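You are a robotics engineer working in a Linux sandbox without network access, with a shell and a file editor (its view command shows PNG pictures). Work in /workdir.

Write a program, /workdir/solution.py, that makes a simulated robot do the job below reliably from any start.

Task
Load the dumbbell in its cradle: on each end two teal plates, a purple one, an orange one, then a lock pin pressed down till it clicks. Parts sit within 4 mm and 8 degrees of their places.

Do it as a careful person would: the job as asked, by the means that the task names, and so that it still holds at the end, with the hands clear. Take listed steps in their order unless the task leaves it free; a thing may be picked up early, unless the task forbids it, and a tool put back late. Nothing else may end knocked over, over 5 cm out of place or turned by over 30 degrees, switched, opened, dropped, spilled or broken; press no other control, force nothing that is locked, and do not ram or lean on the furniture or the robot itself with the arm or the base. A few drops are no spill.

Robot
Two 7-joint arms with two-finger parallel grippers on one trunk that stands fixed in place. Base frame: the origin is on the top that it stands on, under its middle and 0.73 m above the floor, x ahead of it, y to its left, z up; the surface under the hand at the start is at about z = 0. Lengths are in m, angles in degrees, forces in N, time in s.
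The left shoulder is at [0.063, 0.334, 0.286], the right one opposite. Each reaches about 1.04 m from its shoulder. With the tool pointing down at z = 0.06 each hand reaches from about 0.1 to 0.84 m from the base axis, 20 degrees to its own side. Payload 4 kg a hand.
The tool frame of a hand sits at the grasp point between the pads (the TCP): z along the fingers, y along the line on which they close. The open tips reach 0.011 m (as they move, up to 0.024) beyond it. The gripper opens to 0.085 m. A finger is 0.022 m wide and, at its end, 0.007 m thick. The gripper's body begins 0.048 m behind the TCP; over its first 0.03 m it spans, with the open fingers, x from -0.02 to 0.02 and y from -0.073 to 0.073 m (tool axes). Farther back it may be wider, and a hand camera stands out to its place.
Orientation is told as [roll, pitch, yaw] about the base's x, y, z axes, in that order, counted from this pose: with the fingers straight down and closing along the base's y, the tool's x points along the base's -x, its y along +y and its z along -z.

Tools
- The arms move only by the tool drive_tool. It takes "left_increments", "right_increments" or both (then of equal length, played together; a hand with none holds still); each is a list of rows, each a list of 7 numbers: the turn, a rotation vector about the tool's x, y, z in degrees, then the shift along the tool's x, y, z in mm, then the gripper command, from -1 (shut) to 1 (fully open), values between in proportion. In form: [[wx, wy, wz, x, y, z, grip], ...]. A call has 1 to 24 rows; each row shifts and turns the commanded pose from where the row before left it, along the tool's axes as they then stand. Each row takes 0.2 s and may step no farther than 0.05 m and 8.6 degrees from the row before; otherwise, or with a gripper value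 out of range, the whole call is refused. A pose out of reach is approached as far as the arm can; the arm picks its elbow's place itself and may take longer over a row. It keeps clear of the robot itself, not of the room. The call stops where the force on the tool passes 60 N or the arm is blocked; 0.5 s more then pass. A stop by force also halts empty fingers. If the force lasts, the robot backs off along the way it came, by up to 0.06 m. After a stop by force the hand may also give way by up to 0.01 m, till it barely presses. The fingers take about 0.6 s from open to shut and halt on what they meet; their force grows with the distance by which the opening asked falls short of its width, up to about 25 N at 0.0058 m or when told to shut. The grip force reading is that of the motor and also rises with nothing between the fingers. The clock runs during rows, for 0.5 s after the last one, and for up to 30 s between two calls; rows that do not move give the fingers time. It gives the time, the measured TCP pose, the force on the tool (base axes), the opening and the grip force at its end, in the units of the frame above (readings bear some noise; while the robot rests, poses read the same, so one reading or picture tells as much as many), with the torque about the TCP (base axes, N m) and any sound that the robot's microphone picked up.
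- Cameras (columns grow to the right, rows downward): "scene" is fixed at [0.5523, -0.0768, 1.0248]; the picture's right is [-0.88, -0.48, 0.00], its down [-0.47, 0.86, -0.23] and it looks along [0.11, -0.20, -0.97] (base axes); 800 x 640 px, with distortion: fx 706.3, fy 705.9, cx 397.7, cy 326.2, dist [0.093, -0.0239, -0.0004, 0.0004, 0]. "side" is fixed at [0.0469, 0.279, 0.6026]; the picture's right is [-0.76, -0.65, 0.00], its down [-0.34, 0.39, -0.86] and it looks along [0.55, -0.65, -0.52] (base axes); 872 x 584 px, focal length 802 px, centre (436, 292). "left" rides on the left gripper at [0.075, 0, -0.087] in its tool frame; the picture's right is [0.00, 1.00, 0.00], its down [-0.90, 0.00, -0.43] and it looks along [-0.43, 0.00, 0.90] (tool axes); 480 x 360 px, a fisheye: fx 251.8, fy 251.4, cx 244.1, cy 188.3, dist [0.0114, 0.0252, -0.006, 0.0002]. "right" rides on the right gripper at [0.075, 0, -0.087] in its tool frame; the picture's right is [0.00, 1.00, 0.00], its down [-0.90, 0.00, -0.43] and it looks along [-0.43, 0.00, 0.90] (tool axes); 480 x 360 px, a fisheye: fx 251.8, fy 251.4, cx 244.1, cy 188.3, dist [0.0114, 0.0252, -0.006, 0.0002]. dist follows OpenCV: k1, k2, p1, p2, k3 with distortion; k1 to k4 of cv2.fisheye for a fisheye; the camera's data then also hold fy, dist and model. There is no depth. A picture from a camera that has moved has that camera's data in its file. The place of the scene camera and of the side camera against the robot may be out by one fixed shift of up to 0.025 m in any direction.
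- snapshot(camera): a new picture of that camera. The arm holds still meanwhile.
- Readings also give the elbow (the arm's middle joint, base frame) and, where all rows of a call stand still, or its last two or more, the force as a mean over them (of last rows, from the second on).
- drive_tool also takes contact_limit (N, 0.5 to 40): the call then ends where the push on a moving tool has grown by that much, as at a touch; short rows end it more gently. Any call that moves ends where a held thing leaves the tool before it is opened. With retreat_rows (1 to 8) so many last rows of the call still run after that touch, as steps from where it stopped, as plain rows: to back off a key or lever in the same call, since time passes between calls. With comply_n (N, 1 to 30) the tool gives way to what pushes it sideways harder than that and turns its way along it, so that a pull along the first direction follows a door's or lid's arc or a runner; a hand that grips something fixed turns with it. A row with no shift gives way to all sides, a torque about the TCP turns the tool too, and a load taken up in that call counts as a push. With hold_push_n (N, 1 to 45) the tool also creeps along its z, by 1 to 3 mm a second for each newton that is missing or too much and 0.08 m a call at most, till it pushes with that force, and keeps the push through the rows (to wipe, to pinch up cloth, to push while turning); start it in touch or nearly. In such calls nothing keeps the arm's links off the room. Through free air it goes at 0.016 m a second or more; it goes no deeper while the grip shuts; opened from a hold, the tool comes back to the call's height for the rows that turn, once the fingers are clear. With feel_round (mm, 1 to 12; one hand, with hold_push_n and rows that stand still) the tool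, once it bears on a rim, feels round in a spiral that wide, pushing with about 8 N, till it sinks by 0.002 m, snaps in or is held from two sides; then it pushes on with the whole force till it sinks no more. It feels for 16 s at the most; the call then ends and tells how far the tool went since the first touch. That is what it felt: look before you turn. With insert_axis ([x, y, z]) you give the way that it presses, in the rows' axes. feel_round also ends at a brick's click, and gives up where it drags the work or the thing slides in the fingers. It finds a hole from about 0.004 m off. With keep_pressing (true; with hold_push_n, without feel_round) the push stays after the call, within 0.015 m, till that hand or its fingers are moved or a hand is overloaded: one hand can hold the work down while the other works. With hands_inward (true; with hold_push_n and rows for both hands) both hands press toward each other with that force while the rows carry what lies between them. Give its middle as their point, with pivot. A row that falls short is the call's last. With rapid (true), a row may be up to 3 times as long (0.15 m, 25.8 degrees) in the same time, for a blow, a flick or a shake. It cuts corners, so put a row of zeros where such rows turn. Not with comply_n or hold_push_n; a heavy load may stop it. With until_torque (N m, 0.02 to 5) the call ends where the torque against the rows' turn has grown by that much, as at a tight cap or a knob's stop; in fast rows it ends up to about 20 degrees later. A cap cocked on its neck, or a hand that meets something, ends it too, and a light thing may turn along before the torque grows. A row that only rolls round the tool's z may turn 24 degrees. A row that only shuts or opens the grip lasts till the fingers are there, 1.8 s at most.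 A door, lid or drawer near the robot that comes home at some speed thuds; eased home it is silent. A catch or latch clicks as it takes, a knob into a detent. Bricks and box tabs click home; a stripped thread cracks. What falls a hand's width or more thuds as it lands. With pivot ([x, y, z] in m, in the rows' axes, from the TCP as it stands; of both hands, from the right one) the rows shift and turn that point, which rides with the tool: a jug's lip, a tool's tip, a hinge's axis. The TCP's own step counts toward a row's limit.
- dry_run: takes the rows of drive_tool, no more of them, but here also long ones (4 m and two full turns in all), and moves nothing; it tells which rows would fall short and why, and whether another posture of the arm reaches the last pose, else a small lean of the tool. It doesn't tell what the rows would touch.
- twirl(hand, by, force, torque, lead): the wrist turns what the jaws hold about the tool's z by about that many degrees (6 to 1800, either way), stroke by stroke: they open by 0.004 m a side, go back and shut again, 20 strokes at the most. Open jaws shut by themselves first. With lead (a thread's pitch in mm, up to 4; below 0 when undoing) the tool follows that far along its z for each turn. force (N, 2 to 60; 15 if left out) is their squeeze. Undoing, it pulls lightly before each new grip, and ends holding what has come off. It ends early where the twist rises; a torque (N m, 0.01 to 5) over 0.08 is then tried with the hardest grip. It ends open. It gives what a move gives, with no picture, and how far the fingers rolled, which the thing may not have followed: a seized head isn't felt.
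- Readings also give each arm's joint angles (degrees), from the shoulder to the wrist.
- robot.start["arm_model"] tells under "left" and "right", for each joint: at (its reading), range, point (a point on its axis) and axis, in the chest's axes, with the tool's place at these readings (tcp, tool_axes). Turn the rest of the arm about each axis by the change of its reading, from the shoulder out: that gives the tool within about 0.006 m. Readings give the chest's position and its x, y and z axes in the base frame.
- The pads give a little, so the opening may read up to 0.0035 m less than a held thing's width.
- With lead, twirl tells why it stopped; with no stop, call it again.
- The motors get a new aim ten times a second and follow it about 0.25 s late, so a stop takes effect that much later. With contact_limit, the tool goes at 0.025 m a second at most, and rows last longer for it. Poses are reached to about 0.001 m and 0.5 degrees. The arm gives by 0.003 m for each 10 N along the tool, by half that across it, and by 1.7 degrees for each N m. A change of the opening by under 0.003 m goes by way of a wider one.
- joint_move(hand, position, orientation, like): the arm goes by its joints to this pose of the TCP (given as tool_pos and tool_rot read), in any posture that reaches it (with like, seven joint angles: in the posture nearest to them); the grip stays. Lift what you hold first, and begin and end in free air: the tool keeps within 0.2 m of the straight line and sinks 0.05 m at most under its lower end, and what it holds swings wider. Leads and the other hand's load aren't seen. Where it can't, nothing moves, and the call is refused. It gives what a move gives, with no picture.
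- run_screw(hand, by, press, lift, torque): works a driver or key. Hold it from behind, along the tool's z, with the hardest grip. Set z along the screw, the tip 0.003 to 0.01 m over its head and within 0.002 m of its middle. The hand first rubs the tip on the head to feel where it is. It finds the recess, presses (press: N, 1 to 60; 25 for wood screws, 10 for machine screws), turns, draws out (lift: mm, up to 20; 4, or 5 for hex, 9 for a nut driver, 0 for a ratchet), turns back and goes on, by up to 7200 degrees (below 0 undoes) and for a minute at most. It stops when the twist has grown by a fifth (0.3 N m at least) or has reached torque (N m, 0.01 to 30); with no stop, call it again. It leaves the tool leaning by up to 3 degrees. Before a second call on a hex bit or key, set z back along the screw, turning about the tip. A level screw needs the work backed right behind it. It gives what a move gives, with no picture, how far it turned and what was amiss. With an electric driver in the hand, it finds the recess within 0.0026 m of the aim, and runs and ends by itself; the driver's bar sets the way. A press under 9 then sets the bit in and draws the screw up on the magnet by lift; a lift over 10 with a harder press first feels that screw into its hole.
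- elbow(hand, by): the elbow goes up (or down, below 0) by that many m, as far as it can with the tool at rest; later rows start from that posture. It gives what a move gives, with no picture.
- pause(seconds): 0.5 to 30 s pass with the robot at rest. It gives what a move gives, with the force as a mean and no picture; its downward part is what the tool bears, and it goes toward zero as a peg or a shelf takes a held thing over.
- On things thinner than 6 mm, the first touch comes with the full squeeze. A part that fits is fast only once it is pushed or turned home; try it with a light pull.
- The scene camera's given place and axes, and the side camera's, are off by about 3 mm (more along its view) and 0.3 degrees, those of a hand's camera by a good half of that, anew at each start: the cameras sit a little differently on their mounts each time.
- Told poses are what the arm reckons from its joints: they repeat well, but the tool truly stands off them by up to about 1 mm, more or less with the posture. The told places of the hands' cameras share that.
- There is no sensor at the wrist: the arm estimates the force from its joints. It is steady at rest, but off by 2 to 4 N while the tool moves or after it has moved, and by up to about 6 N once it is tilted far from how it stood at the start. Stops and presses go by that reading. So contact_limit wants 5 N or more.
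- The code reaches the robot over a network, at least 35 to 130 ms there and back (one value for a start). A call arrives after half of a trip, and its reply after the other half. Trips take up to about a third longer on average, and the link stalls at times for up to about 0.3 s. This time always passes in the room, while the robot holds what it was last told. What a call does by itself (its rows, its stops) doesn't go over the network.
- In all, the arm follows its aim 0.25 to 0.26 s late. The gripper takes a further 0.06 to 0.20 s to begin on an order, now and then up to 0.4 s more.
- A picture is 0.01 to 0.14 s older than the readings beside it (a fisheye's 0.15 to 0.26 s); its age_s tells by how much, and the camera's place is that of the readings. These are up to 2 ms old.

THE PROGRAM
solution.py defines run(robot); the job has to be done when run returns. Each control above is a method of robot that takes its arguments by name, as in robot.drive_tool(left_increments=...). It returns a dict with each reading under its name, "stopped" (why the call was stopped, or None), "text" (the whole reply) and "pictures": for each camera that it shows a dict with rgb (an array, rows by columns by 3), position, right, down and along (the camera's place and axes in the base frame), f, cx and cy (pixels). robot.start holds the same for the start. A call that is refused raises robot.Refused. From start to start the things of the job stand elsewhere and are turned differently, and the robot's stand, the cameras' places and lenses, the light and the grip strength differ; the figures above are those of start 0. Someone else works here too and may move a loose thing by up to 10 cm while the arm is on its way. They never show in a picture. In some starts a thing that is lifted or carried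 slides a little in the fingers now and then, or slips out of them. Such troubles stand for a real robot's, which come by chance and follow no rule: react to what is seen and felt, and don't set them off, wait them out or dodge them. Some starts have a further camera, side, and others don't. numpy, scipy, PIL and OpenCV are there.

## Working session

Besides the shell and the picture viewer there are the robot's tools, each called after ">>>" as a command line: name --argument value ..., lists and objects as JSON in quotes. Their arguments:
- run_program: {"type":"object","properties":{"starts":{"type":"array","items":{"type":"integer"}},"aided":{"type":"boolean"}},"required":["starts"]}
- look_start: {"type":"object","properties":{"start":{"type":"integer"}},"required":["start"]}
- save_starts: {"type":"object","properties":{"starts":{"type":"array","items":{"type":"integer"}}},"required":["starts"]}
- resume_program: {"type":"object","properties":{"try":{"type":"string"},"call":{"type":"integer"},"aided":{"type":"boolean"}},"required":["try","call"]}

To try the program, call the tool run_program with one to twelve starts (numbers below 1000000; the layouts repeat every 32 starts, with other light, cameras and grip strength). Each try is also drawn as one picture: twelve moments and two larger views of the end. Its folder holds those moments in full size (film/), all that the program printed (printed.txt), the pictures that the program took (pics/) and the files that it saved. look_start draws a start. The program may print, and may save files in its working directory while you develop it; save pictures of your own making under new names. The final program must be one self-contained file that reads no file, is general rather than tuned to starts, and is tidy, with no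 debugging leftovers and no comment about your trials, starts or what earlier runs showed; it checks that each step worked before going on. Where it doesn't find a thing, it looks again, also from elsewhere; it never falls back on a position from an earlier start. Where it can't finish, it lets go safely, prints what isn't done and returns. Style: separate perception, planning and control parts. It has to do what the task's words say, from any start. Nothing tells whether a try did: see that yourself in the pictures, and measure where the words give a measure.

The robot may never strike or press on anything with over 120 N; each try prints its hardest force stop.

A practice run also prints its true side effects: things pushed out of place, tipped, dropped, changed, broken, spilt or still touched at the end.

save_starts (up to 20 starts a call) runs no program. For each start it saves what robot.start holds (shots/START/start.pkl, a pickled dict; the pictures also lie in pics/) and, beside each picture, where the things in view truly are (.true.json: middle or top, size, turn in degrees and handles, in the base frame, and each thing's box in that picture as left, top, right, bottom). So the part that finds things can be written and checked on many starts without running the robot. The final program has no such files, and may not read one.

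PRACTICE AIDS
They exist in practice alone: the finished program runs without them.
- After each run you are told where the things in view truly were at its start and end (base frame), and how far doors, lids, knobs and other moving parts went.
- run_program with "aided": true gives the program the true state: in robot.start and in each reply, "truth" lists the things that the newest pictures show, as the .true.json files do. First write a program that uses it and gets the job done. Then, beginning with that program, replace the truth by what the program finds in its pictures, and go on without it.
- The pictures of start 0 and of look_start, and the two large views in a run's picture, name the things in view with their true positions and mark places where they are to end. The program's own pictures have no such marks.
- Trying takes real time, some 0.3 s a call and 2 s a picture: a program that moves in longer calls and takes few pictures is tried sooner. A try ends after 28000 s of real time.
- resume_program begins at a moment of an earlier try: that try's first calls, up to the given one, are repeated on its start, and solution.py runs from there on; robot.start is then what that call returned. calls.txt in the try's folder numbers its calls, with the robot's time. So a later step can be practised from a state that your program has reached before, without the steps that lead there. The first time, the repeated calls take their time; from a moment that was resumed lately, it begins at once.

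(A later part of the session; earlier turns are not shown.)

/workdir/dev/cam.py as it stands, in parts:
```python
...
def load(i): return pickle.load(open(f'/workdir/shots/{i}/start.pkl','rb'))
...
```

```bash
cd /workdir; cat src/00_head.py src/10_geometry.py src/20_shapes.py
```

```text
"""Loads the adjustable dumbbell: the bar into its cradle, four plates on each end, two lock pins."""

import functools
import itertools

import cv2
import numpy as np
from scipy import ndimage
from scipy.spatial import ConvexHull
from scipy.spatial.transform import Rotation
# ======================================================================================
# Geometry: poses are 4 x 4 matrices, shapes are lists of convex solids
# ======================================================================================

MM = 0.001
X, Y, Z = np.eye(3)


def unit(v):
    v = np.asarray(v, float)
    return v / (np.linalg.norm(v, axis=-1, keepdims=True) + 1e-12)


def turn(axis, degrees):
    return Rotation.from_rotvec(unit(axis) * np.radians(degrees)).as_matrix()


def pose(position=(0, 0, 0), axes=None):
    result = np.eye(4)
    result[:3, 3] = position
    if axes is not None:
        result[:3, :3] = axes
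    return result


def inverse(frame):
    return pose(-frame[:3, :3].T @ frame[:3, 3], frame[:3, :3].T)


def apply(frame, points):
    return np.asarray(points, float) @ frame[:3, :3].T + frame[:3, 3]


def shifted(frame, offset):
    return pose(frame[:3, 3] + offset, frame[:3, :3])


def turned(frame, axis, degrees, pivot=None):
    """The frame after a turn about an axis through the pivot (its own origin if none)."""
    pivot = frame[:3, 3] if pivot is None else np.asarray(pivot)
    rotation = turn(axis, degrees)
    return pose(pivot + rotation @ (frame[:3, 3] - pivot), rotation @ frame[:3, :3])


def twist_pose(twist):
    """A pose from a shift (m) and a rotation vector (rad)."""
    return pose(twist[:3], Rotation.from_rotvec(twist[3:]).as_matrix())


def pose_twist(frame):
    return np.r_[frame[:3, 3], Rotation.from_matrix(frame[:3, :3]).as_rotvec()]


def separation(a, b):
    """Distance (m) and angle (degrees) between two poses."""
    twist = pose_twist(inverse(a) @ b)
    return np.linalg.norm(twist[:3]), np.degrees(np.linalg.norm(twist[3:]))


def angle_between(a, b):
    return np.degrees(np.arccos(np.clip(unit(a) @ unit(b), -1, 1)))


def axes_from(z, y):
    """Right-handed axes with this z, and y as near as can be to the given one."""
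    z = unit(z)
    y = unit(y - (y @ z) * z)
    return np.column_stack([np.cross(y, z), y, z])


def axes_along(x):
    """Right-handed axes with this x, and z as near to upright as can be."""
    x = unit(x)
    y = unit(np.cross(Z if abs(x[2]) < 0.99 else Y, x))
    return np.column_stack([x, y, np.cross(x, y)])


def heading(degrees):
    return turn(Z, degrees)[:, 0]


def bearing(direction):
    return np.degrees(np.arctan2(direction[1], direction[0]))


def wrapped(degrees, period=360.0):
    return (degrees + period / 2) % period - period / 2


class Solid:
    """A convex body of one material."""

    def __init__(self, corners, material=None):
        self.corners = np.asarray(corners, float)
        self.material = material
        hull = ConvexHull(self.corners)
        planes, face = np.unique(hull.equations.round(7), axis=0, return_inverse=True)
        face = face.ravel()
        self.normals, self.offsets = planes[:, :3], -planes[:, 3]
        own, slot = np.indices(hull.neighbors.shape).reshape(2, -1)
        other = hull.neighbors[own, slot]
        keep = (own < other) & (face[own] != face[other])
        own, slot, other = own[keep], slot[keep], other[keep]
        self.edge_faces = np.column_stack([face[own], face[other]])
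        self.edge_from = self.corners[hull.simplices[own, (slot + 1) % 3]]
        self.edge_to = self.corners[hull.simplices[own, (slot + 2) % 3]]
        self.triangles = self.corners[hull.simplices]
        self.centre = self.corners.mean(0)
        self.radius = np.linalg.norm(self.corners - self.centre, axis=1).max()

    def distance(self, points):
        """A lower bound of the distance to each point; negative inside."""
        return (points @ self.normals.T - self.offsets).max(-1)

    def entry(self, origin, rays):
        """How far each unit ray runs till it meets the solid; infinite where it misses."""
        result = np.full(len(rays), np.inf)
        towards = self.centre - origin
        near = towards @ towards - (rays @ towards) ** 2 < self.radius ** 2
        if near.any():
            slope = rays[near] @ self.normals.T
            slope[np.abs(slope) < 1e-12] = 1e-12
            reach = (self.offsets - self.normals @ origin) / slope
            enter = np.where(slope < 0, reach, -np.inf).max(1)
            leave = np.where(slope > 0, reach, np.inf).min(1)
            result[near] = np.where((enter < leave) & (enter > 0), enter, np.inf)
        return result

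    def _along_edges(self, chosen, spacing):
        start, step = self.edge_from[chosen], self.edge_to[chosen] - self.edge_from[chosen]
        length = np.linalg.norm(step, axis=1)
        ends = np.cumsum(length)
        places = np.arange(spacing / 2, ends[-1] if len(ends) else 0, spacing)
        index = np.searchsorted(ends, places)
        share = 1 - (ends[index] - places) / length[index]
        return start[index] + share[:, None] * step[index], unit(step[index])

    def outline(self, eye, spacing):
        """Points of the outline as seen from the eye, and the outward direction at each."""
        facing = self.normals @ eye > self.offsets
        points, tangents = self._along_edges(np.not_equal(*facing[self.edge_faces.T]), spacing)
        outward = unit(np.cross(tangents, points - eye))
        return points, outward * np.sign(((points - self.centre) * outward).sum(1))[:, None]

    def skin(self, spacing):
        """Points that cover the surface."""
        points = [self.corners, self._along_edges(slice(None), spacing)[0]]
        for a, b, c in self.triangles:
            count = int(max(np.linalg.norm(b - a), np.linalg.norm(c - a)) / spacing) + 1
            u, v = np.mgrid[1:count, 1:count].reshape(2, -1, 1) / count
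            points.append((a + u * (b - a) + v * (c - a))[(u + v < 1)[:, 0]])
        points = np.vstack(points)
        _, first = np.unique(np.floor(points / spacing), axis=0, return_index=True)
        return points[first]


def box(xs, ys, zs, material=None):
    """A box from its ranges in mm."""
    return Solid(np.array(list(itertools.product(xs, ys, zs))) * MM, material)


def prism(xs, section, material=None):
    """A convex (y, z) section drawn out along x; in mm."""
    return Solid(np.array([(x, y, z) for x in xs for y, z in section]) * MM, material)


def lathe(profile, material=None, sides=40):
    """A convex (x, radius) profile turned about the x axis; in mm."""
    angles = np.arange(sides) * 2 * np.pi / sides
    return Solid(np.array([(x, r * np.cos(a), r * np.sin(a))
                           for x, r in profile for a in angles]) * MM, material)


class Spot:
    """The round mouth of a hole in a solid's surface; in mm."""

    def __init__(self, centre, normal, radius, material):
        self.centre, self.normal = np.array(centre, float) * MM, unit(normal)
        self.radius, self.material = radius * MM, material

    def outline(self, eye, spacing):
        if unit(eye - self.centre) @ self.normal < 0.45:
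            return np.empty((0, 3)), np.empty((0, 3))
        count = max(12, int(2 * np.pi * self.radius / spacing))
        angles = np.arange(count) * 2 * np.pi / count
        _, u, v = axes_along(self.normal).T
        outward = np.outer(np.cos(angles), u) + np.outer(np.sin(angles), v)
        points = self.centre + self.radius * outward
        across = unit(np.cross(np.cross(self.normal, outward), points - eye))
        return points, across * np.sign((across * outward).sum(1))[:, None]


class Shape:
    """Solids and the spots on them, in a frame of their own."""

    def __init__(self, solids, spots=()):
        self.solids, self.spots = solids, spots
        corners = np.vstack([solid.corners for solid in solids])
        self.low, self.high = corners.min(0), corners.max(0)

    def skin(self):
        return np.vstack([solid.skin(4 * MM) for solid in self.solids])


class Thing:
    """A shape at a pose in the base frame."""

    def __init__(self, kind, shape, frame):
        self.kind, self.shape, self.frame = kind, shape, frame

    @property
    def position(self):
        return self.frame[:3, 3]

    @property
    def axis(self):
        return self.frame[:3, 0]

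    def at(self, frame):
        return Thing(self.kind, self.shape, frame)

    def clearance(self, points, enough):
        """The least distance from the points, or `enough` where they are farther off."""
        local = apply(inverse(self.frame), points)
        local = local[((local > self.shape.low - enough) & (local < self.shape.high + enough)).all(1)]
        if not len(local):
            return enough
        return min(enough, *(solid.distance(local).min() for solid in self.shape.solids))

    def cast(self, eye, rays):
        """For each ray, how far it runs to this thing and the material that it meets."""
        origin, local = apply(inverse(self.frame), eye), rays @ self.frame[:3, :3]
        depths = np.array([solid.entry(origin, local) for solid in self.shape.solids])
        materials = np.array([solid.material or "" for solid in self.shape.solids])
        return depths.min(0), materials[depths.argmin(0)]
# ======================================================================================
# The shapes of the kit and of the gripper (sizes in mm, named lengths in m)
# ======================================================================================
PIXEL_ORIGIN = 0.0

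LOADING_ORDER = ("teal", "teal", "purple", "orange")
PLATE_RADIUS = {"teal": 44 * MM, "purple": 34.5 * MM, "orange": 27.5 * MM}
PLATE_THICKNESS = {"teal": 12 * MM, "purple": 10 * MM, "orange": 8 * MM}
SEAT_HEIGHT = 57 * MM                           # the bar's axis over the bench, in the cradle
COLLAR_FACE, PIN_HOLE, BAR_END = 54.5 * MM, 106.5 * MM, 123 * MM      # from the bar's middle
SLEEVE_RADIUS = 10 * MM
PIN_HEAD, PIN_SHAFT, PIN_RADIUS = 17 * MM, 25 * MM, 9 * MM
RACK_FLOOR = 10 * MM
RACK_SLOTS = (-90, -45, 0, 45)
RACK_HOLE = np.array([90, 0, 38]) * MM


def mirrored(values, side):
    return [side * value for value in values]


def plate_shape(colour):
    radius, half, bevel = PLATE_RADIUS[colour] / MM, PLATE_THICKNESS[colour] / MM / 2, 1.5
    return Shape([lathe([(-half, radius - bevel), (bevel - half, radius),
                         (half - bevel, radius), (half, radius - bevel)], colour)])


def bar_shape():
    """x runs along the bar; z points out of the faces marked TOP."""
    key = [(-14, 14), (14, 14), (14, -6), (6, -14), (-6, -14), (-14, -6)]
    solids, spots = [lathe([(-32, 13), (32, 13)], "black", 24)], []
    for side in (-1, 1):
        solids += [prism(mirrored((32, 50), side), key, "steel"),
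                   lathe([(side * 50, 20), (side * COLLAR_FACE / MM, 20)], "steel", 32),
                   lathe([(side * 54, 10), (side * 121, 10), (side * 123, 8)], "steel", 24)]
        spots += [Spot((side * PIN_HOLE / MM, 0, up * 9.8), up * Z, 2.9, "hole") for up in (-1, 1)]
    return Shape(solids, spots)


def pin_shape():
    """The origin is the middle of the head; x points to the tip."""
    half, tip = PIN_HEAD / MM / 2, (PIN_HEAD / 2 + PIN_SHAFT) / MM
    return Shape([lathe([(-half, 7.8), (1.2 - half, 9), (half, 9)], "red", 24),
                  lathe([(half, 2.5), (tip - 2.5, 2.5), (tip, 1.2)], "steel", 12)])


def notched_post(xs, half_width, floor, seat, top, material):
    """Two cheeks and a sill round the notch that takes one of the bar's blocks."""
    solids = [box(xs, (-half_width, half_width), (floor, seat - 14), material)]
    for side in (-1, 1):
        cheek = [(6.5, seat - 14), (15.5, seat - 5), (half_width, seat - 5), (half_width, seat - 14)]
        horn = [(15.5, seat - 5), (15.5, top - 3), (18, top), (half_width, top), (half_width, seat - 5)]
        solids += [prism(xs, [(side * y, z) for y, z in part], material) for part in (cheek, horn)]
    return solids


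def cradle_shape():
    solids = [box((-99, 99), (-54, 54), (0, 12), "black")]
    for side in (-1, 1):
        solids.append(box(mirrored((99, 121), side), (-11.5, 11.5), (0, 4), "black"))
        solids += notched_post(mirrored((34, 48), side), 30, 12, SEAT_HEIGHT / MM, 62, "black")
    return Shape(solids)


def rest_shape():
    solids = [box((-55, 55), (-30, 30), (3, 10), "wood")]
    for side in (-1, 1):
        solids += notched_post(mirrored((34, 48), side), 29, 10, 32, 37, "wood")
    return Shape(solids)


def rack_shape():
    """x points to the block that holds a pin."""
    solids = [box((-110, 110), (-30, 30), (3, 10), "wood"), box((78, 102), (-12, 12), (10, 38), "wood")]
    for slot in RACK_SLOTS:
        solids += [box((slot + side * 6.5, slot + side * 11), (-27, 27), (10, 19), "wood") for side in (-1, 1)]
    return Shape(solids, [Spot(RACK_HOLE / MM, Z, 3.2, "hole")])


SHAPES = {"bar": bar_shape(), "pin": pin_shape(), "cradle": cradle_shape(), "rest": rest_shape(),
          "rack": rack_shape(), **{colour: plate_shape(colour) for colour in PLATE_RADIUS}}


def make(kind, frame):
    return Thing(kind, SHAPES[kind], frame)


def finger_reach(gap):
    """How far the finger tips stand beyond the TCP at this opening."""
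    return np.sqrt(0.0575 ** 2 - (gap / 2 - 0.0055) ** 2) - 0.033


@functools.lru_cache(maxsize=None)
def gripper_shape(gap_mm):
    """The fingers, their links and the gripper's body in the tool frame."""
    h, tip = gap_mm / 2, finger_reach(gap_mm * MM) / MM
    crank = (62 - 5 * (1 - gap_mm / 85) ** 2, -89.5 + 24 * (1 - gap_mm / 85))

    def link(width, side, *joints):
        angles = np.arange(8) * np.pi / 4
        return prism((-width, width), [(side * (y + 6.5 * np.cos(a)), z + 6.5 * np.sin(a))
                                       for y, z in joints for a in angles])

    solids = []
    for side in (-1, 1):
        solids += [box((-11, 11), mirrored((h, h + 7.5), side), (tip - 38, tip), "black"),
                   prism((-7.5, 7.5), [(side * (h + y), tip + z) for y, z in
                                       ((7, -1), (13, -4), (14.5, -40), (7, -40))]),
                   link(13.5, side, (h + 7.7, tip - 44.5), (h + 25.7, tip - 51)),
                   link(19.5, side, (h + 7.7, tip - 51), (13.2, -77.5)),
                   link(13.5, side, (h + 25.7, tip - 51), crank)]
    solids += [box((-19, 19), (-43, 43), (-140, -64)), box((-30, 30), (-38, 38), (-145, -72))]
    return Shape(solids)
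```

```bash
cd /workdir; cat src/30_pictures.py src/50_reach.py src/60_arm.py
```

```text
# ======================================================================================
# Perception, part 1: pictures, colours and fitting shapes to their outlines
# ======================================================================================

# Material: hue angle in the chroma plane, its tolerance (degrees) and the typical chroma.
HUES = {"teal": (180, 30, 0.16), "purple": (-67, 28, 0.16), "red": (2, 13, 0.25),
        "orange": (28, 11, 0.24), "wood": (46, 16, 0.11)}


class Camera:
    """The correction to a camera's told place, shared by all its pictures."""

    def __init__(self):
        self.correction = np.eye(4)


class View:
    """One picture, the lens it was taken with and the things known to stand in its way."""

    def __init__(self, picture, camera, blockers=()):
        self.camera, self.blockers = camera, list(blockers)
        axes = np.column_stack([picture["right"], picture["down"], picture["along"]])
        self.told = pose(picture["position"], Rotation.from_matrix(axes).as_matrix())
        self.focal = np.array([picture["f"], picture.get("fy", picture["f"])])
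        self.centre = np.array([picture["cx"], picture["cy"]]) + PIXEL_ORIGIN
        self.fisheye = picture.get("model") == "fisheye"
        self.distortion = np.asarray(picture.get("dist", np.zeros(5)), float)
        self.rgb = self._balanced(np.asarray(picture["rgb"], np.float32))
        self._maps = {}

    @staticmethod
    def _balanced(rgb):
        """The picture scaled so that the bench top is a neutral 1."""
        pixels = rgb[::3, ::3].reshape(-1, 3)
        value = pixels.max(1)
        pale = (value - pixels.min(1) < 0.25 * value) & (value > np.percentile(value, 55)) & (value < 250)
        return rgb / (np.median(pixels[pale], axis=0) if pale.sum() > 100 else np.float32(190))

    @property
    def frame(self):
        return self.told @ self.camera.correction

    @property
    def eye(self):
        return self.frame[:3, 3]

    def _lens(self, local):
        x, y, z = np.moveaxis(local, -1, 0)
        k = self.distortion
        if self.fisheye:
            radius = np.hypot(x, y) + 1e-12
            angle = np.minimum(np.arctan2(radius, z), 1.6)
            gain = angle * np.polyval([*k[3::-1], 1], angle ** 2) / radius
            a, b = x * gain, y * gain
        else:
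            z = np.maximum(z, 0.5 * np.hypot(x, y) + 1e-6)
            a, b = x / z, y / z
            r2 = a * a + b * b
            gain = np.polyval([k[4], k[1], k[0], 1], r2)
            a, b = (a * gain + 2 * k[2] * a * b + k[3] * (r2 + 2 * a * a),
                    b * gain + 2 * k[3] * a * b + k[2] * (r2 + 2 * b * b))
        return np.stack([a, b], -1) * self.focal + self.centre

    def project(self, points):
        return self._lens(apply(inverse(self.frame), points))

    def rays(self, pixels):
        """Unit directions, in the base frame, of what these pixels show."""
        pixels = np.asarray(pixels, float)
        flat = (pixels - self.centre) / self.focal
        for _ in range(8):
            radius = np.linalg.norm(flat, axis=-1, keepdims=True) + 1e-12
            if self.fisheye:
                local = np.concatenate([flat * np.sin(radius) / radius, np.cos(radius)], -1)
            else:
                local = np.concatenate([flat, np.ones_like(radius)], -1)
            flat = flat + (pixels - self._lens(local)) / self.focal
        return unit(local) @ self.frame[:3, :3].T

    def on_level(self, pixels, height):
        rays = self.rays(pixels)
        return self.eye + rays * (height - self.eye[2]) / np.minimum(rays[..., 2:], -1e-3)

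    def covers(self, pixels, margin=4):
        size = np.array(self.rgb.shape[1::-1])
        inside = ((pixels > margin) & (pixels < size - 1 - margin)).all(-1)
        if self.fisheye:
            inside &= np.linalg.norm(pixels - self.centre, axis=-1) < 1.05 * self.focal[0]
        return inside

    def sees(self, points, things):
        """Whether each point lies in the picture with none of the things in front of it."""
        depth = np.linalg.norm(points - self.eye, axis=1)
        rays = unit(points - self.eye)
        seen = self.covers(self.project(points))
        for thing in things:
            seen &= thing.cast(self.eye, rays)[0] > depth - 1.5 * MM
        return seen

    def map(self, material):
        """How much each pixel looks like the material, from 0 to 1."""
        if material not in self._maps:
            red, green, blue = np.moveaxis(cv2.GaussianBlur(self.rgb, (0, 0), 0.6), -1, 0)
            total = red + green + blue + 0.05
            a, b = (red - green) / total, (green - blue) / total
            chroma = np.hypot(a, b)
            if material in HUES:
                hue, tolerance, typical = HUES[material]
                off = wrapped(np.degrees(np.arctan2(b, a)) - hue) / tolerance
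                floor = 0.45 if material == "orange" else 0.2
                score = np.clip((chroma / typical - floor) / (0.9 - floor), 0, 1) * np.exp(-off ** 4)
            else:
                neutral = np.clip((0.09 - chroma) / 0.04, 0, 1)
                level = (0.7 - total / 3) / 0.3 if material == "black" else (total / 3 - 0.4) / 0.3
                score = np.clip(level, 0, 1) * neutral
            self._maps[material] = score.astype(np.float32)
        return self._maps[material]

    @staticmethod
    def sample(image, pixels):
        """The image, interpolated at a 2-D or 1-D array of pixels."""
        grid = pixels.astype(np.float32).reshape(len(pixels), -1, 2)
        values = cv2.remap(image, grid, None, cv2.INTER_LINEAR, borderMode=cv2.BORDER_REPLICATE)
        return values.reshape(pixels.shape[:-1] + image.shape[2:])


class Outline:
    """The stretches of a thing's outline that a view should show, and where it does show them."""

    STEP = 0.5

    def __init__(self, thing, view, others, reach):
        self.thing, self.view = thing, view
        self._predict(others)
        self.found = np.zeros(len(self.local), bool)
        self.targets = self.pixels.copy()
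        for material in set(self.materials):
            self._search(np.flatnonzero(self.materials == material), material, reach)

    def _predict(self, others):
        thing, view = self.thing, self.view
        eye = apply(inverse(thing.frame), view.eye)
        pixel = np.linalg.norm(eye) / view.focal[0]
        local, outward, materials, on_spot = [], [], [], []
        for part in (*thing.shape.solids, *thing.shape.spots):
            if part.material:
                points, directions = part.outline(eye, 3 * pixel)
                local.append(points)
                outward.append(directions)
                materials += [part.material] * len(points)
                on_spot += [isinstance(part, Spot)] * len(points)
        local, outward = np.vstack(local), np.vstack(outward) @ thing.frame[:3, :3].T
        materials, on_spot = np.array(materials, str), np.array(on_spot, bool)
        points = apply(thing.frame, local)
        others = [other for other in (*others, *view.blockers) if other is not thing]
        things = [thing, *others]
        beside = points + 2.5 * pixel * outward
        keep = view.sees(points + 0.3 * pixel * outward, [thing])
        keep &= view.sees(beside, others) & view.sees(points - 1.5 * pixel * outward, others)
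        casts = [other.cast(view.eye, unit(beside - view.eye)) for other in things]
        depths, behind = np.array([c[0] for c in casts]), np.array([c[1] for c in casts])
        nearest = behind[depths.argmin(0), np.arange(len(points))]
        keep &= on_spot | np.isinf(depths.min(0)) | ((nearest != materials) & (nearest != ""))
        self.local, self.materials, self.on_spot = local[keep], materials[keep], on_spot[keep]
        points, outward = points[keep], outward[keep]
        self.pixels = view.project(points)
        along = view.project(points + 1e-4 * np.cross(outward, unit(points - view.eye))) - self.pixels
        normals = unit(np.column_stack([along[:, 1], -along[:, 0]]))
        side = ((view.project(points + 1e-4 * outward) - self.pixels) * normals).sum(1)
        self.normals = normals * np.sign(side)[:, None]

    def _search(self, chosen, material, reach):
        """Looks along each normal for the step from the material to what lies behind it."""
        offsets = np.arange(-reach - 3, reach + 3.01, self.STEP)
        lines = self.pixels[chosen, None] + offsets[:, None] * self.normals[chosen, None]
        colour = View.sample(self.view.rgb, lines)
        kernel = np.array([1, 1, 1, 1, 0, -1, -1, -1, -1]) / 4
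        contrast = ndimage.correlate1d(colour, kernel, axis=1, mode="nearest")
        if material == "steel":
            score = np.minimum(np.abs(contrast).mean(-1) / 0.25, 1.5)
        elif material == "hole":
            score = np.minimum(-contrast.mean(-1) / 0.3, 1.5)
        else:
            likeness = View.sample(self.view.map(material), lines)
            score = ndimage.correlate1d(likeness, kernel, axis=1, mode="nearest")
            score = score * (0.75 + np.minimum(np.abs(contrast).mean(-1), 0.25))
        rated = np.where(np.abs(offsets) <= reach, score * np.exp(-0.4 * (offsets / reach) ** 2), -1)
        rows, best = np.arange(len(chosen)), rated.argmax(1)
        peak = (score[rows, best] >= score[rows, best - 1]) & (score[rows, best] >= score[rows, best + 1])
        self.found[chosen] = (score[rows, best] > 0.25) & (peak | (np.abs(offsets[best]) < reach - 1))
        window = best[:, None] + np.arange(-3, 4)
        slope = colour[rows[:, None], window - 1] - colour[rows[:, None], window + 1]
        weight = np.maximum((slope * contrast[rows, best][:, None]).sum(-1), 0) ** 2 + 1e-12
        offset = (weight * offsets[window]).sum(1) / weight.sum(1)
        self.targets[chosen] += offset[:, None] * self.normals[chosen]

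    def errors(self, frame=None):
        """How far outside the predicted outline (pixels) each edge was found."""
        points = apply(self.thing.frame if frame is None else frame, self.local)
        return ((self.targets - self.view.project(points)) * self.normals).sum(1)

    def gradients(self):
        """How the outline moves (pixels) with a twist of the thing, and with one of the camera."""
        points = apply(self.thing.frame, self.local)
        pixels = self.view.project(points)
        pull = np.column_stack([((self.view.project(points + 1e-5 * axis) - pixels) * self.normals).sum(1)
                                for axis in np.eye(3)]) / 1e-5
        own, seen = pull @ self.thing.frame[:3, :3], pull @ self.view.frame[:3, :3]
        in_camera = apply(inverse(self.view.frame), points)
        return (np.hstack([own, np.cross(self.local, own)]),
                -np.hstack([seen, np.cross(in_camera, seen)]))


def spread(shift, angle):
    """Standard deviations of a twist, from mm and degrees (one value, or one for each axis)."""
    return np.maximum(np.r_[np.ones(3) * shift * MM, np.ones(3) * np.radians(angle)], 1e-7)


def fit(things, views, spreads, others=(), reaches=(8, 5, 3, 2), camera_spread=None):
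    """Moves the things (and, if asked, the views' camera) till their outlines match the views.

    Each spread tells how far a thing may be from its present pose, in its own axes.
    """
    camera = views[0].camera
    anchors = [thing.frame.copy() for thing in things]
    camera_anchor = camera.correction.copy()
    stiffness = 1 / np.concatenate([*spreads, spread(0, 0) if camera_spread is None else camera_spread]) ** 2
    for reach in reaches:
        outlines = [(index, Outline(thing, view, (*things, *others), reach))
                    for index, thing in enumerate(things) for view in views]
        outlines = [(index, outline) for index, outline in outlines if outline.found.any()]
        for scale in (reach, reach / 2.5, max(reach / 5, 0.5)):
            drift = np.concatenate([*(pose_twist(inverse(a) @ t.frame) for a, t in zip(anchors, things)),
                                    pose_twist(inverse(camera_anchor) @ camera.correction)])
            normal, right = np.diag(stiffness), -stiffness * drift
            for index, outline in outlines:
                errors = outline.errors()
                weights = outline.found / (1 + (errors / scale) ** 2) ** 2
                weights = weights * np.where(outline.materials == "steel", 0.4, 1.0)
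                jacobian = np.hstack(outline.gradients())
                slots = np.r_[6 * index:6 * index + 6, len(stiffness) - 6:len(stiffness)]
                normal[np.ix_(slots, slots)] += jacobian.T @ (jacobian * weights[:, None])
                right[slots] += jacobian.T @ (weights * errors)
            step = np.linalg.solve(normal, right).reshape(-1, 6)
            for thing, twist in zip(things, step):
                thing.frame = thing.frame @ twist_pose(twist)
            if camera_spread is not None:
                camera.correction = camera.correction @ twist_pose(step[-1])
# ======================================================================================
# Planning, part 1: what the arm can reach
# ======================================================================================

DOWN = np.diag([-1.0, 1.0, -1.0])
FULL_OPENING = 0.085
CAMERA_PLACE = np.array([0.075, 0.0, -0.087])
CAMERA_SIGHT = unit([-0.43, 0.0, 0.90])


def downward(yaw, lean=(0, 0, 0)):
    """Tool axes: fingers down at this yaw, then leant by a rotation vector (degrees)."""
    return Rotation.from_rotvec(lean, degrees=True).as_matrix() @ turn(Z, yaw) @ DOWN


def viewpoint(target, axes, distance):
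    """The tool pose from which the hand's camera has the target in the middle of its picture."""
    return pose(target - axes @ (CAMERA_PLACE + distance * CAMERA_SIGHT), axes)


class Reach:
    """The arm as a shoulder, an elbow that is up and a wrist."""

    def __init__(self, start, hand):
        model = start["arm_model"][hand]
        chest = pose(start["chest position"], np.array(start["chest axes"]).T)
        joints = apply(chest, model["point"])
        self.shoulder = np.r_[joints[0, :2], joints[1, 2]]
        self.upper = np.linalg.norm(joints[3] - joints[1])
        self.fore = np.linalg.norm(joints[5] - joints[3])
        self.hand = np.linalg.norm(apply(chest, model["tcp"]) - joints[5])
        self.limits = np.abs(model["range"]).max(1)

    def wrist(self, tool):
        return tool[:3, 3] - self.hand * tool[:3, 2]

    def _lean_and_yaw(self, tool):
        """The inverse of `downward`, with the yaw counted within the last joint's range."""
        lean = unit(np.cross(-Z, tool[:3, 2])) * angle_between(-Z, tool[:3, 2])
        level = Rotation.from_rotvec(-lean, degrees=True).as_matrix() @ tool[:3, :3] @ DOWN
        middle = bearing(self.wrist(tool) - self.shoulder) + 180
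        return lean, middle + wrapped(bearing(level[:, 0]) - middle)

    def path(self, waypoints, step, swing=8.0):
        """Poses along straight lines, close enough to be rows; the wrist never rolls past its end."""
        poses = []
        for start, end in zip(waypoints, waypoints[1:]):
            (lean0, yaw0), (lean1, yaw1) = self._lean_and_yaw(start), self._lean_and_yaw(end)
            if abs(wrapped(yaw1 - yaw0)) < 20:
                yaw1 = yaw0 + wrapped(yaw1 - yaw0)
            shift = end[:3, 3] - start[:3, 3]
            angle = abs(yaw1 - yaw0) + np.linalg.norm(lean1 - lean0)
            count = int(np.ceil(max(np.linalg.norm(shift) / step, angle / swing, 1e-9)))
            poses += [pose(start[:3, 3] + share * shift,
                           downward(yaw0 + share * (yaw1 - yaw0), lean0 + share * (lean1 - lean0)))
                      for share in np.arange(1, count + 1) / count]
        return poses
# ======================================================================================
# Control: one arm
# ======================================================================================

class Trouble(Exception):
    """A step did not go as planned."""


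class Arm:
    """Moves one hand in the base frame and keeps its latest readings."""

    MAX_ROWS = 24

    def __init__(self, robot, hand):
        self.robot, self.hand = robot, hand
        self.reply = robot.start
        self.reach = Reach(robot.start, hand)
        self.camera = Camera()
        self.aim = self.tool
        self.opening = self.gap

    def _read(self, name):
        return np.array(self.reply[f"{self.hand}_{name}"], float)

    @property
    def tool(self):
        axes = Rotation.from_euler("xyz", self._read("tool_rot"), degrees=True).as_matrix()
        return pose(self._read("tool_pos"), axes @ DOWN)

    @property
    def force(self):
        return self._read("wrist_force")

    @property
    def gap(self):
        return float(self._read("finger_gap"))

    @property
    def gripper(self):
        return Thing("gripper", gripper_shape(round(self.gap / MM)), self.tool)

    def _row(self, start, end):
        twist = pose_twist(inverse(start) @ end)
        command = np.clip(2 * self.opening / FULL_OPENING - 1, -1, 1)
        return [float(v) for v in (*np.degrees(twist[3:]), *(twist[:3] / MM), command)]

    def follow(self, poses, **options):
        """Drives through the poses, one row each. Returns why it stopped early, or None."""
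        for first in range(0, len(poses), self.MAX_ROWS):
            batch = poses[first:first + self.MAX_ROWS]
            rows = [self._row(a, b) for a, b in zip([self.aim, *batch], batch)]
            self.reply = self.robot.drive_tool(**{f"{self.hand}_increments": rows}, **options)
            if self.reply["stopped"]:
                self.aim = self.tool
                return self.reply["stopped"]
            self.aim = batch[-1]
        return None

    def move(self, *waypoints, step=30 * MM, rest=0):
        """Moves through free air, then stands still for some rows."""
        poses = self.reach.path([self.aim, *waypoints], step)
        stopped = self.follow(poses + [poses[-1]] * rest)
        if stopped:
            raise Trouble(f"the {self.hand} arm was stopped: {stopped}")
        off, askew = separation(self.tool, self.aim)
        if off > 8 * MM or askew > 4:
            self.aim = self.tool
            raise Trouble(f"the {self.hand} arm fell short by {off / MM:.0f} mm")

    def set_opening(self, opening):
        self.opening = opening
        self.follow([self.aim])

    def look(self, held=()):
        """A picture from the hand's camera; the arm has to be at rest."""
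        picture = self.robot.snapshot(camera=self.hand)["pictures"][self.hand]
        return View(picture, self.camera, [self.gripper, *held])
```

```bash
cd /workdir; cat dev/build.py dev/hooks.py dev/lib.py dev/t_cal.py dev/e_views.py; cat shots/0/pics/*scene.true.json | head -c 6000
```

```text
import glob,sys
parts=[open(f).read().strip('\n') for f in sorted(glob.glob('/workdir/src/*.py'))]
s='\n\n\n'.join(parts)+'\n'
for f in sys.argv[1:]:
    if f!='--dev': s+='\n'+open(f).read()
if '--dev' in sys.argv: s+=open('/workdir/dev/hooks.py').read()
open('/workdir/solution.py','w').write(s)
compile(s,'solution.py','exec');print(len(s.split('\n')),'lines')

# ---- dev hooks ----
import pickle as _pk, time as _tm
_SHOTS=[]
class _Spy:
    def __init__(s,r): s._r=r; s.start=r.start; s.Refused=r.Refused; s.state=r.start; s.n=0
    def __getattr__(s,name):
        f=getattr(s._r,name)
        def g(**k):
            r=f(**k); s.n+=1
            if name=='snapshot':
                p=dict(r['pictures'][k['camera']]);p['cam']=k['camera'];p['tag']='%d:%d'%(len(_SHOTS),s.n)
                p['state']={a:b for a,b in s.state.items() if a not in('pictures','arm_model')};p['truth']=r.get('truth')
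                _SHOTS.append(p); print('  [%d] shot %d %s'%(s.n,len(_SHOTS)-1,k['camera']),flush=True)
            elif name!='dry_run':
                s.state=r; h='left' if 'left_increments' in k else 'right'
                o={a:b for a,b in k.items() if 'incr' not in a}
                known=('time_s','left','right','chest')
                extra=[l for l in r['text'].split('\n') if not l.startswith(known)]
                print('  [%d] %s'%(s.n,name[:5]),len(k.get(h+'_increments',[])),o or '','t',r['time_s'],np.round(np.array(r[h+'_tool_pos'])*1e3,1).tolist(),r[h+'_tool_rot'],'F',r[h+'_wrist_force'],'T',r[h+'_torque'],'gap',round(r[h+'_finger_gap']*1e3,1),r[h+'_finger_force'],'q',[round(q) for q in r[h+'_joint angles']],*extra,flush=True)
            return r
        return g
_run=run
def run(robot):
    t=_tm.time()
    try: _run(_Spy(robot))
    finally:
        _pk.dump(_SHOTS,open('shots.pkl','wb')); print('real time %.0f s, cpu %.0f s'%(_tm.time()-t,_tm.process_time()))
import sys,glob,pickle,json,os
sys.path.insert(0,'/workdir/dev')
for f in sorted(glob.glob('/workdir/src/*.py')):
    exec(compile(open(f).read(),f,'exec'))
from mont import mont
from cam import load,truth
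def tool_of(st,h='right'):
    return pose(st[h+'_tool_pos'],Rotation.from_euler('xyz',st[h+'_tool_rot'],degrees=True).as_matrix()@np.diag([-1.,1,-1]))
def shots(run): return pickle.load(open(glob.glob(f'/workdir/runs/{run}*/shots.pkl')[0],'rb'))
def img(v,s=1):
    im=np.clip(v.rgb[:,:,::-1]*190,0,255).astype(np.uint8)
    return cv2.resize(im,None,fx=s,fy=s,interpolation=cv2.INTER_CUBIC) if s!=1 else im.copy()
def dots(im,px,s,col,r=1):
    for p in px:
        if np.all(np.abs(p)<1e4): cv2.circle(im,tuple(np.round(((p+.5)*s-.5)*16).astype(int).tolist()),int(r*16),col,-1,cv2.LINE_AA,4)
def wire(im,v,t,s,col=(0,255,0),hide=True):
    for so in t.shape.solids:
        if len(so.normals)<14: P=so._along_edges(slice(None),1.5*MM)[0]
        else: P=so.outline(apply(inverse(t.frame),v.eye),1.5*MM)[0]
        P=apply(t.frame,P)
        if hide and len(P): P=P[v.sees(P,[t])]
        dots(im,v.project(P),s,col,.7)
    for sp in t.shape.spots:
        dots(im,v.project(apply(t.frame,sp.outline(apply(inverse(t.frame),v.eye),MM)[0])),s,(0,255,255),.7)
def orthov(v,frame,x0,x1,y0,y1,res=.2,grid=10):
    xs=np.arange(x0,x1,res);ys=np.arange(y1,y0,-res);A,B=np.meshgrid(xs,ys)
    px=v.project(apply(frame,np.stack([A,B,0*A],-1)*MM)).astype(np.float32)
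    im=cv2.remap(img(v),px,None,cv2.INTER_CUBIC)
    im=(255*(im/255.)**.7).astype(np.uint8)
    o=im.copy()
    for g in np.arange(np.ceil(x0/grid)*grid,x1,grid):
        c=int(round((g-x0)/res));o[:,min(c,o.shape[1]-1)]=(0,255,0)
    for g in np.arange(np.ceil(y0/grid)*grid,y1,grid):
        r=int(round((y1-g)/res));o[min(r,o.shape[0]-1)]=(0,255,0)
    im=cv2.addWeighted(im,.7,o,.3,0)
    for g in np.arange(np.ceil(x0/grid)*grid,x1,grid): cv2.putText(im,'%d'%g,(int((g-x0)/res)-8,10),0,.35,(0,255,255))
    for g in np.arange(np.ceil(y0/grid)*grid,y1,grid): cv2.putText(im,'%d'%g,(0,int((y1-g)/res)+3),0,.35,(0,255,255))
    return im
exec(open('/workdir/dev/lib.py').read())
S=shots('005_start0')[:21]
cam=Camera()
V=[View(p,cam,[Thing('gripper',gripper_shape(85),tool_of(p['state']))]) for p in S]
T=[]
for t in truth(0):
    if 'weight' in t['name']:
        T.append(make({'l':'teal','m':'purple','s':'orange'}[t['name'][0]],pose(t['centre'],turn(Z,t['yaw']+90))))
T+=[make('cradle',pose([.54,-.415,0])),make('bar',pose([.557,-.305,.032],turn(Z,-2))),make('rest',pose([.557,-.305,0],turn(Z,-2))),make('rack',pose([.362,-.224,0],turn(Z,2))),make('rack',pose([.735,-.21,0],turn(Z,176)))]
for c,y in (([.47,-.407,.021],-102),([.621,-.384,.021],-18)):
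    d=heading(y+90);T.append(make('pin',pose(np.array(c)-.0125*d,axes_along(d))))
F0=[t.frame.copy() for t in T]
import time;t0=time.time()
fit(T,V,[spread(5,3)]*len(T),camera_spread=spread(2,.2))
print(time.time()-t0,(pose_twist(cam.correction)*[1e3,1e3,1e3,57.3,57.3,57.3]).round(2))
for t,f in zip(T,F0):
    O=[Outline(t,v,T,2) for v in V]
    e=np.concatenate([o.errors()[o.found] for o in O]);m=np.concatenate([o.materials[o.found] for o in O])
    print(t.kind,(t.position*1e3).round(1),(pose_twist(inverse(f)@t.frame)*[1e3,1e3,1e3,57.3,57.3,57.3]).round(1),len(e),sum(len(o.found) for o in O),[(str(k),float(np.median(e[m==k]).round(2)),float(np.median(abs(e[m==k])).round(2))) for k in set(m)])
pickle.dump((cam.correction,[(t.kind,t.frame) for t in T]),open('/workdir/v/cal0.pkl','wb'))
ims=[]
for i,(x,y) in ((3,(90,40)),(9,(110,0)),(17,(90,60)),(6,(150,100))):
    v=V[i];im=img(v,2.7)
    for t in T: wire(im,v,t,2.7)
    ims.append(im[int(y*2.7):int((y+220)*2.7),int(x*2.7):int((x+300)*2.7)])
mont(ims,2,'/workdir/v/m.png')
def run(robot):
    L=Arm(robot,'left');L.move(shifted(L.tool,[-.08,.3,0]))
    a=Arm(robot,'right');a.reply=L.reply
    T={t['name']:t for t in robot.start['truth']}
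    rest=np.array(T['bar rest']['centre']);C=np.array([.54,-.405,.04])
    B=np.array(T['dumbbell bar']['centre']);K=np.array([.38,-.222,.04])
    a.move(pose([.45,-.35,.25],downward(90)))
    for t,yaw,lean,d in [(C,90,(0,0,0),.2),(C,90,(-25,0,0),.2),(C,90,(-25,0,0),.32),(B,90,(-25,0,0),.2),(B,90,(0,0,0),.2),(K,90,(-25,0,0),.23),(K,90,(0,0,0),.23),
                         (C,135,(0,0,0),.2),(C-.04*X,180,(0,0,0),.2),(C-.06*X,180,(0,25,0),.19),(B-.03*X,180,(0,20,0),.2),(B,180,(0,-25,0),.2),(K+.04*X,180,(0,15,0),.22),
                         (C,225,(0,0,0),.2),(C,270,(0,0,0),.2),(C,270,(-35,0,0),.2),(B,270,(0,0,0),.2),(B,270,(-45,0,0),.2),(K,270,(-55,0,0),.22),(K,270,(0,0,0),.22),(B,270,(0,0,0),.35)]:
        a.move(viewpoint(t,downward(yaw,lean),d),rest=4);a.look()
    a.move(pose([.3,-.35,.3],downward(180)),rest=3)
    robot.snapshot(camera='scene')
{"time_s": 0.0, "things": [{"name": "dumbbell bar", "centre": [0.557, -0.305, 0.032], "size": [0.246, 0.04, 0.04], "yaw": 178.0, "tilt": 0, "foot_top_z": [0.012, 0.052], "box": [403, 291, 559, 387]}, {"name": "large weight plate", "centre": [0.317, -0.225, 0.054], "size": [0.088, 0.088, 0.012], "yaw": -88.0, "tilt": 90, "foot_top_z": [0.01, 0.098], "box": [595, 439, 636, 503]}, {"name": "large weight plate", "centre": [0.407, -0.222, 0.054], "size": [0.088, 0.088, 0.012], "yaw": -88.0, "tilt": 90, "foot_top_z": [0.01, 0.098], "box": [534, 408, 571, 472]}, {"name": "medium weight plate", "centre": [0.362, -0.224, 0.044], "size": [0.069, 0.069, 0.01], "yaw": -88.0, "tilt": 90, "foot_top_z": [0.01, 0.079], "box": [566, 430, 597, 480]}, {"name": "small weight plate", "centre": [0.272, -0.227, 0.037], "size": [0.055, 0.055, 0.008], "yaw": -88.0, "tilt": 90, "foot_top_z": [0.01, 0.065], "box": [630, 466, 656, 507]}, {"name": "large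 weight plate", "centre": [0.69, -0.207, 0.054], "size": [0.088, 0.088, 0.012], "yaw": -94.0, "tilt": 90, "foot_top_z": [0.01, 0.098], "box": [342, 321, 383, 378]}, {"name": "large weight plate", "centre": [0.825, -0.216, 0.054], "size": [0.088, 0.088, 0.012], "yaw": -94.0, "tilt": 90, "foot_top_z": [0.01, 0.098], "box": [261, 271, 304, 328]}, {"name": "medium weight plate", "centre": [0.735, -0.21, 0.044], "size": [0.069, 0.069, 0.01], "yaw": -94.0, "tilt": 90, "foot_top_z": [0.01, 0.079], "box": [321, 313, 353, 357]}, {"name": "small weight plate", "centre": [0.78, -0.213, 0.037], "size": [0.055, 0.055, 0.008], "yaw": -94.0, "tilt": 90, "foot_top_z": [0.01, 0.065], "box": [298, 301, 324, 337]}, {"name": "lock pin", "centre": [0.47, -0.407, 0.021], "size": [0.018, 0.018, 0.042], "yaw": -102.0, "tilt": 91, "foot_top_z": [0.012, 0.031], "box": [552, 298, 579, 321]}, {"name": "lock pin", "centre": [0.621, -0.384, 0.021], "size": [0.018, 0.018, 0.042], "yaw": -18.0, "tilt": 91, "foot_top_z": [0.012, 0.031], "box": [453, 260, 478, 284]}, {"name": "dumbbell leaflet", "centre": [0.463, -0.589, 0.133], "size": [0.42, 0.193, 0.265], "yaw": 169.0, "tilt": 0, "foot_top_z": [0.0, 0.265], "box": [469, -8, 816, 344]}, {"name": "bar rest", "centre": [0.557, -0.305, 0.019], "size": [0.11, 0.06, 0.037], "yaw": 178.0, "tilt": 0, "foot_top_z": [0.0, 0.037], "box": [435, 303, 520, 378]}, {"name": "plate rack", "centre": [0.362, -0.224, 0.019], "size": [0.22, 0.06, 0.038], "yaw": -178.0, "tilt": 0, "foot_top_z": [0.0, 0.038], "box": [494, 402, 658, 514]}]}
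```

View /workdir/start0/pics/000_scene.png

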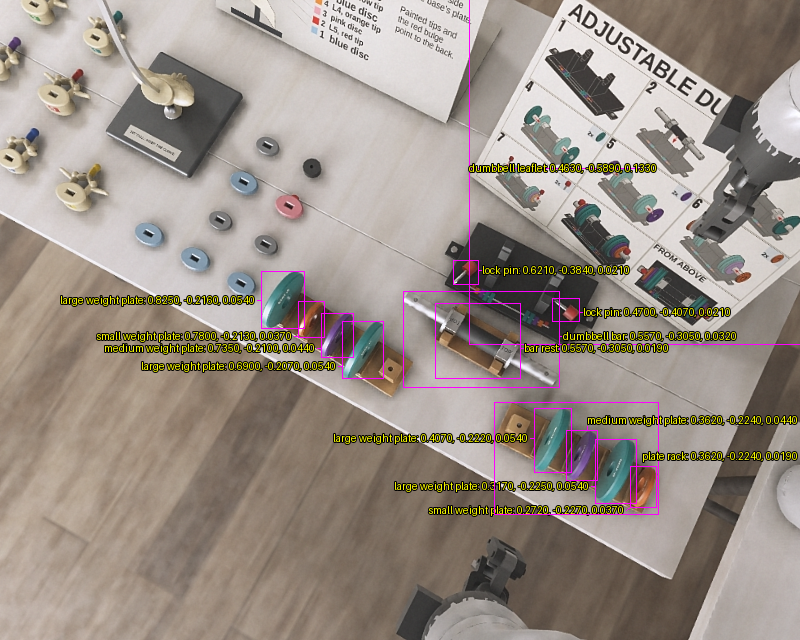

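View /workdir/start0/pics/000_side.png

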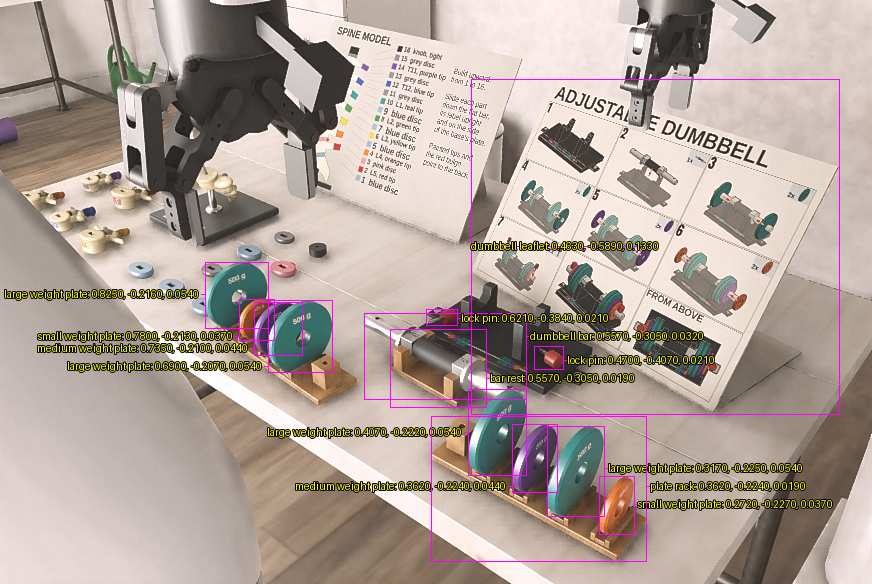

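```bash
cd /workdir; cat dev/cam.py dev/mont.py; python3 - <<'E'
import pickle
s=pickle.load(open('shots/0/start.pkl','rb'))
print(s.keys()); print(s['arm_model']['right']); print(s['text'][:1500])
E
ls runs/005_start0 runs/005_start0/*|head -70
```

```text
import numpy as np,cv2,pickle,json
def load(i): return pickle.load(open(f'/workdir/shots/{i}/start.pkl','rb'))
def truth(i):
    th={}
    for c in ['scene','side','left','right']:
        try: t=json.load(open(f'/workdir/shots/{i}/pics/000_{c}.true.json'))
        except: continue
        for x in t['things']: th[(x['name'],tuple(x['centre']))]=x
    return list(th.values())
def project(p,P):
    P=np.asarray(P,float); d=P-np.asarray(p['position'])
    x=d@np.asarray(p['right']);y=d@np.asarray(p['down']);z=d@np.asarray(p['along'])
    m=p.get('model'); fy=p.get('fy',p['f'])
    if m=='fisheye':
        r=np.hypot(x,y)+1e-12; t=np.arctan2(r,z);k=p['dist']
        td=t*(1+k[0]*t**2+k[1]*t**4+k[2]*t**6+k[3]*t**8)
        a=x/r*td;b=y/r*td
    else:
        a=x/z;b=y/z
        if m=='radial':
            k1,k2,p1,p2,k3=p['dist'];r2=a*a+b*b
            g=1+k1*r2+k2*r2**2+k3*r2**3
            a,b=a*g+2*p1*a*b+p2*(r2+2*a*a),b*g+p1*(r2+2*b*b)+2*p2*a*b
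    return np.stack([p['f']*a+p['cx'],fy*b+p['cy']],-1)
def ortho(p,x0,x1,y0,y1,z,res):
    xs=np.arange(x0,x1,res);ys=np.arange(y1,y0,-res)
    X,Y=np.meshgrid(xs,ys)
    uv=project(p,np.stack([X,Y,np.full_like(X,z)],-1)).astype(np.float32)
    return cv2.remap(p['rgb'],uv[...,0],uv[...,1],cv2.INTER_CUBIC)
import pickle,sys,cv2,numpy as np
def mont(ims,cols,out,scale=1):
    ims=[cv2.resize(i,None,fx=scale,fy=scale,interpolation=cv2.INTER_CUBIC) if scale!=1 else i for i in ims]
    h=max(i.shape[0] for i in ims);w=max(i.shape[1] for i in ims)
    rows=(len(ims)+cols-1)//cols
    M=np.zeros((rows*h,cols*w,3),np.uint8)
    for k,i in enumerate(ims): M[k//cols*h:k//cols*h+i.shape[0],k%cols*w:k%cols*w+i.shape[1]]=i
    cv2.imwrite(out,M)
def lab(p):
    im=p['rgb'][:,:,::-1].copy();cv2.putText(im,str(p.get('tag','')),(5,15),0,.5,(0,255,255),1);return im
if __name__=='__main__':
    S=pickle.load(open(sys.argv[1],'rb'));idx=eval(sys.argv[2]);
    mont([lab(S[i]) for i in idx],int(sys.argv[3]),'/workdir/v/m.png',float(sys.argv[4]) if len(sys.argv)>4 else 1)
dict_keys(['stopped', 'text', 'time_s', 'left_tool_pos', 'left_tool_rot', 'left_wrist_force', 'left_torque', 'left_finger_gap', 'left_finger_force', 'left_joint angles', 'left_elbow', 'right_tool_pos', 'right_tool_rot', 'right_wrist_force', 'right_torque', 'right_finger_gap', 'right_finger_force', 'right_joint angles', 'right_elbow', 'chest position', 'chest axes', 'pictures', 'arm_model'])
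{'at': [10.32, 12.06, 44.52, 92.96, -8.64, 78.44, -144.71], 'range': [[-175.0, 175.0], [-126.0, 126.0], [-175.0, 175.0], [2.0, 145.0], [-175.0, 175.0], [-117.0, 117.0], [-175.0, 175.0]], 'point': [[0.06, -0.33, -0.1283], [0.061, -0.3353, 0.0], [0.1054, -0.3337, 0.2058], [0.1521, -0.3206, 0.4106], [0.3223, -0.4333, 0.3681], [0.4071, -0.4931, 0.347], [0.4075, -0.493, 0.1795]], 'axis': [[0.0, 0.0, 1.0], [-0.1792, 0.9838, 0.0], [-0.2056, -0.0374, -0.9779], [0.5468, 0.8243, -0.1465], [-0.7999, 0.5661, 0.1993], [0.5778, 0.8162, 0.0008], [-0.0014, 0.0, 1.0]], 'slides': [False, False, False, False, False, False, False], 'tcp': [0.4077, -0.493, 0.0375], 'tool_axes': [[-1.0, 0.0001, -0.0014], [0.0001, 1.0, 0.0], [0.0014, 0.0, -1.0]]}
time_s: 0.0
left_tool_pos: [0.459, 0.0045, 0.3716]
left_tool_rot: [0.1, 0.1, 0.0]
left_wrist_force: [0.0, 0.0, 0.0]
left_torque: [0.0, 0.0, 0.0]
left_finger_gap: 0.0851
left_finger_force: 0.1
left_joint angles: [33.3, 29.3, -11.5, 56.2, 5.6, 95.0, 137.2]
left_elbow: [0.234, 0.222, 0.653]
right_tool_pos: [0.4077, -0.4929, 0.3233]
right_tool_rot: [0.0, -0.1, 0.0]
right_wrist_force: [0.0, 0.0, 0.0]
right_torque: [0.0, 0.0, 0.0]
right_finger_gap: 0.0851
right_finger_force: 0.1
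right_joint angles: [10.3, 12.1, 44.5, 93.0, -8.6, 78.4, -144.7]
right_elbow: [0.1522, -0.3211, 0.696]
chest position: [-0.0002, -0.0001, 0.2858]
chest axes: [[1.0, 0.0, 0.0], [0.0, 1.0, 0.0], [0.0, 0.0, 1.0]]
runs/005_start0/calls.txt
runs/005_start0/film.png
runs/005_start0/printed.txt
runs/005_start0/shots.pkl
runs/005_start0/solution.py

runs/005_start0:
calls.txt
film
film.png
pics
printed.txt
shots.pkl
solution.py

runs/005_start0/film:
00_0s.png
01_6s.png
02_13s.png
03_21s.png
04_26s.png
05_33s.png
06_44s.png
07_51s.png
08_57s.png
09_63s.png
10_63s.png
11_63s.png

runs/005_start0/pics:
000_left.json
000_left.png
000_right.json
000_right.png
000_scene.json
000_scene.png
000_side.json
000_side.png
005_right.json
005_right.png
007_right.json
007_right.png
010_right.json
010_right.png
012_right.json
012_right.png
014_right.json
014_right.png
017_right.json
017_right.png
019_right.json
019_right.png
022_right.json
022_right.png
024_right.json
024_right.png
026_right.json
026_right.png
029_right.json
029_right.png
031_right.json
031_right.png
034_right.json
034_right.png
036_right.json
036_right.png
039_right.json
039_right.png
041_right.json
041_right.png
```

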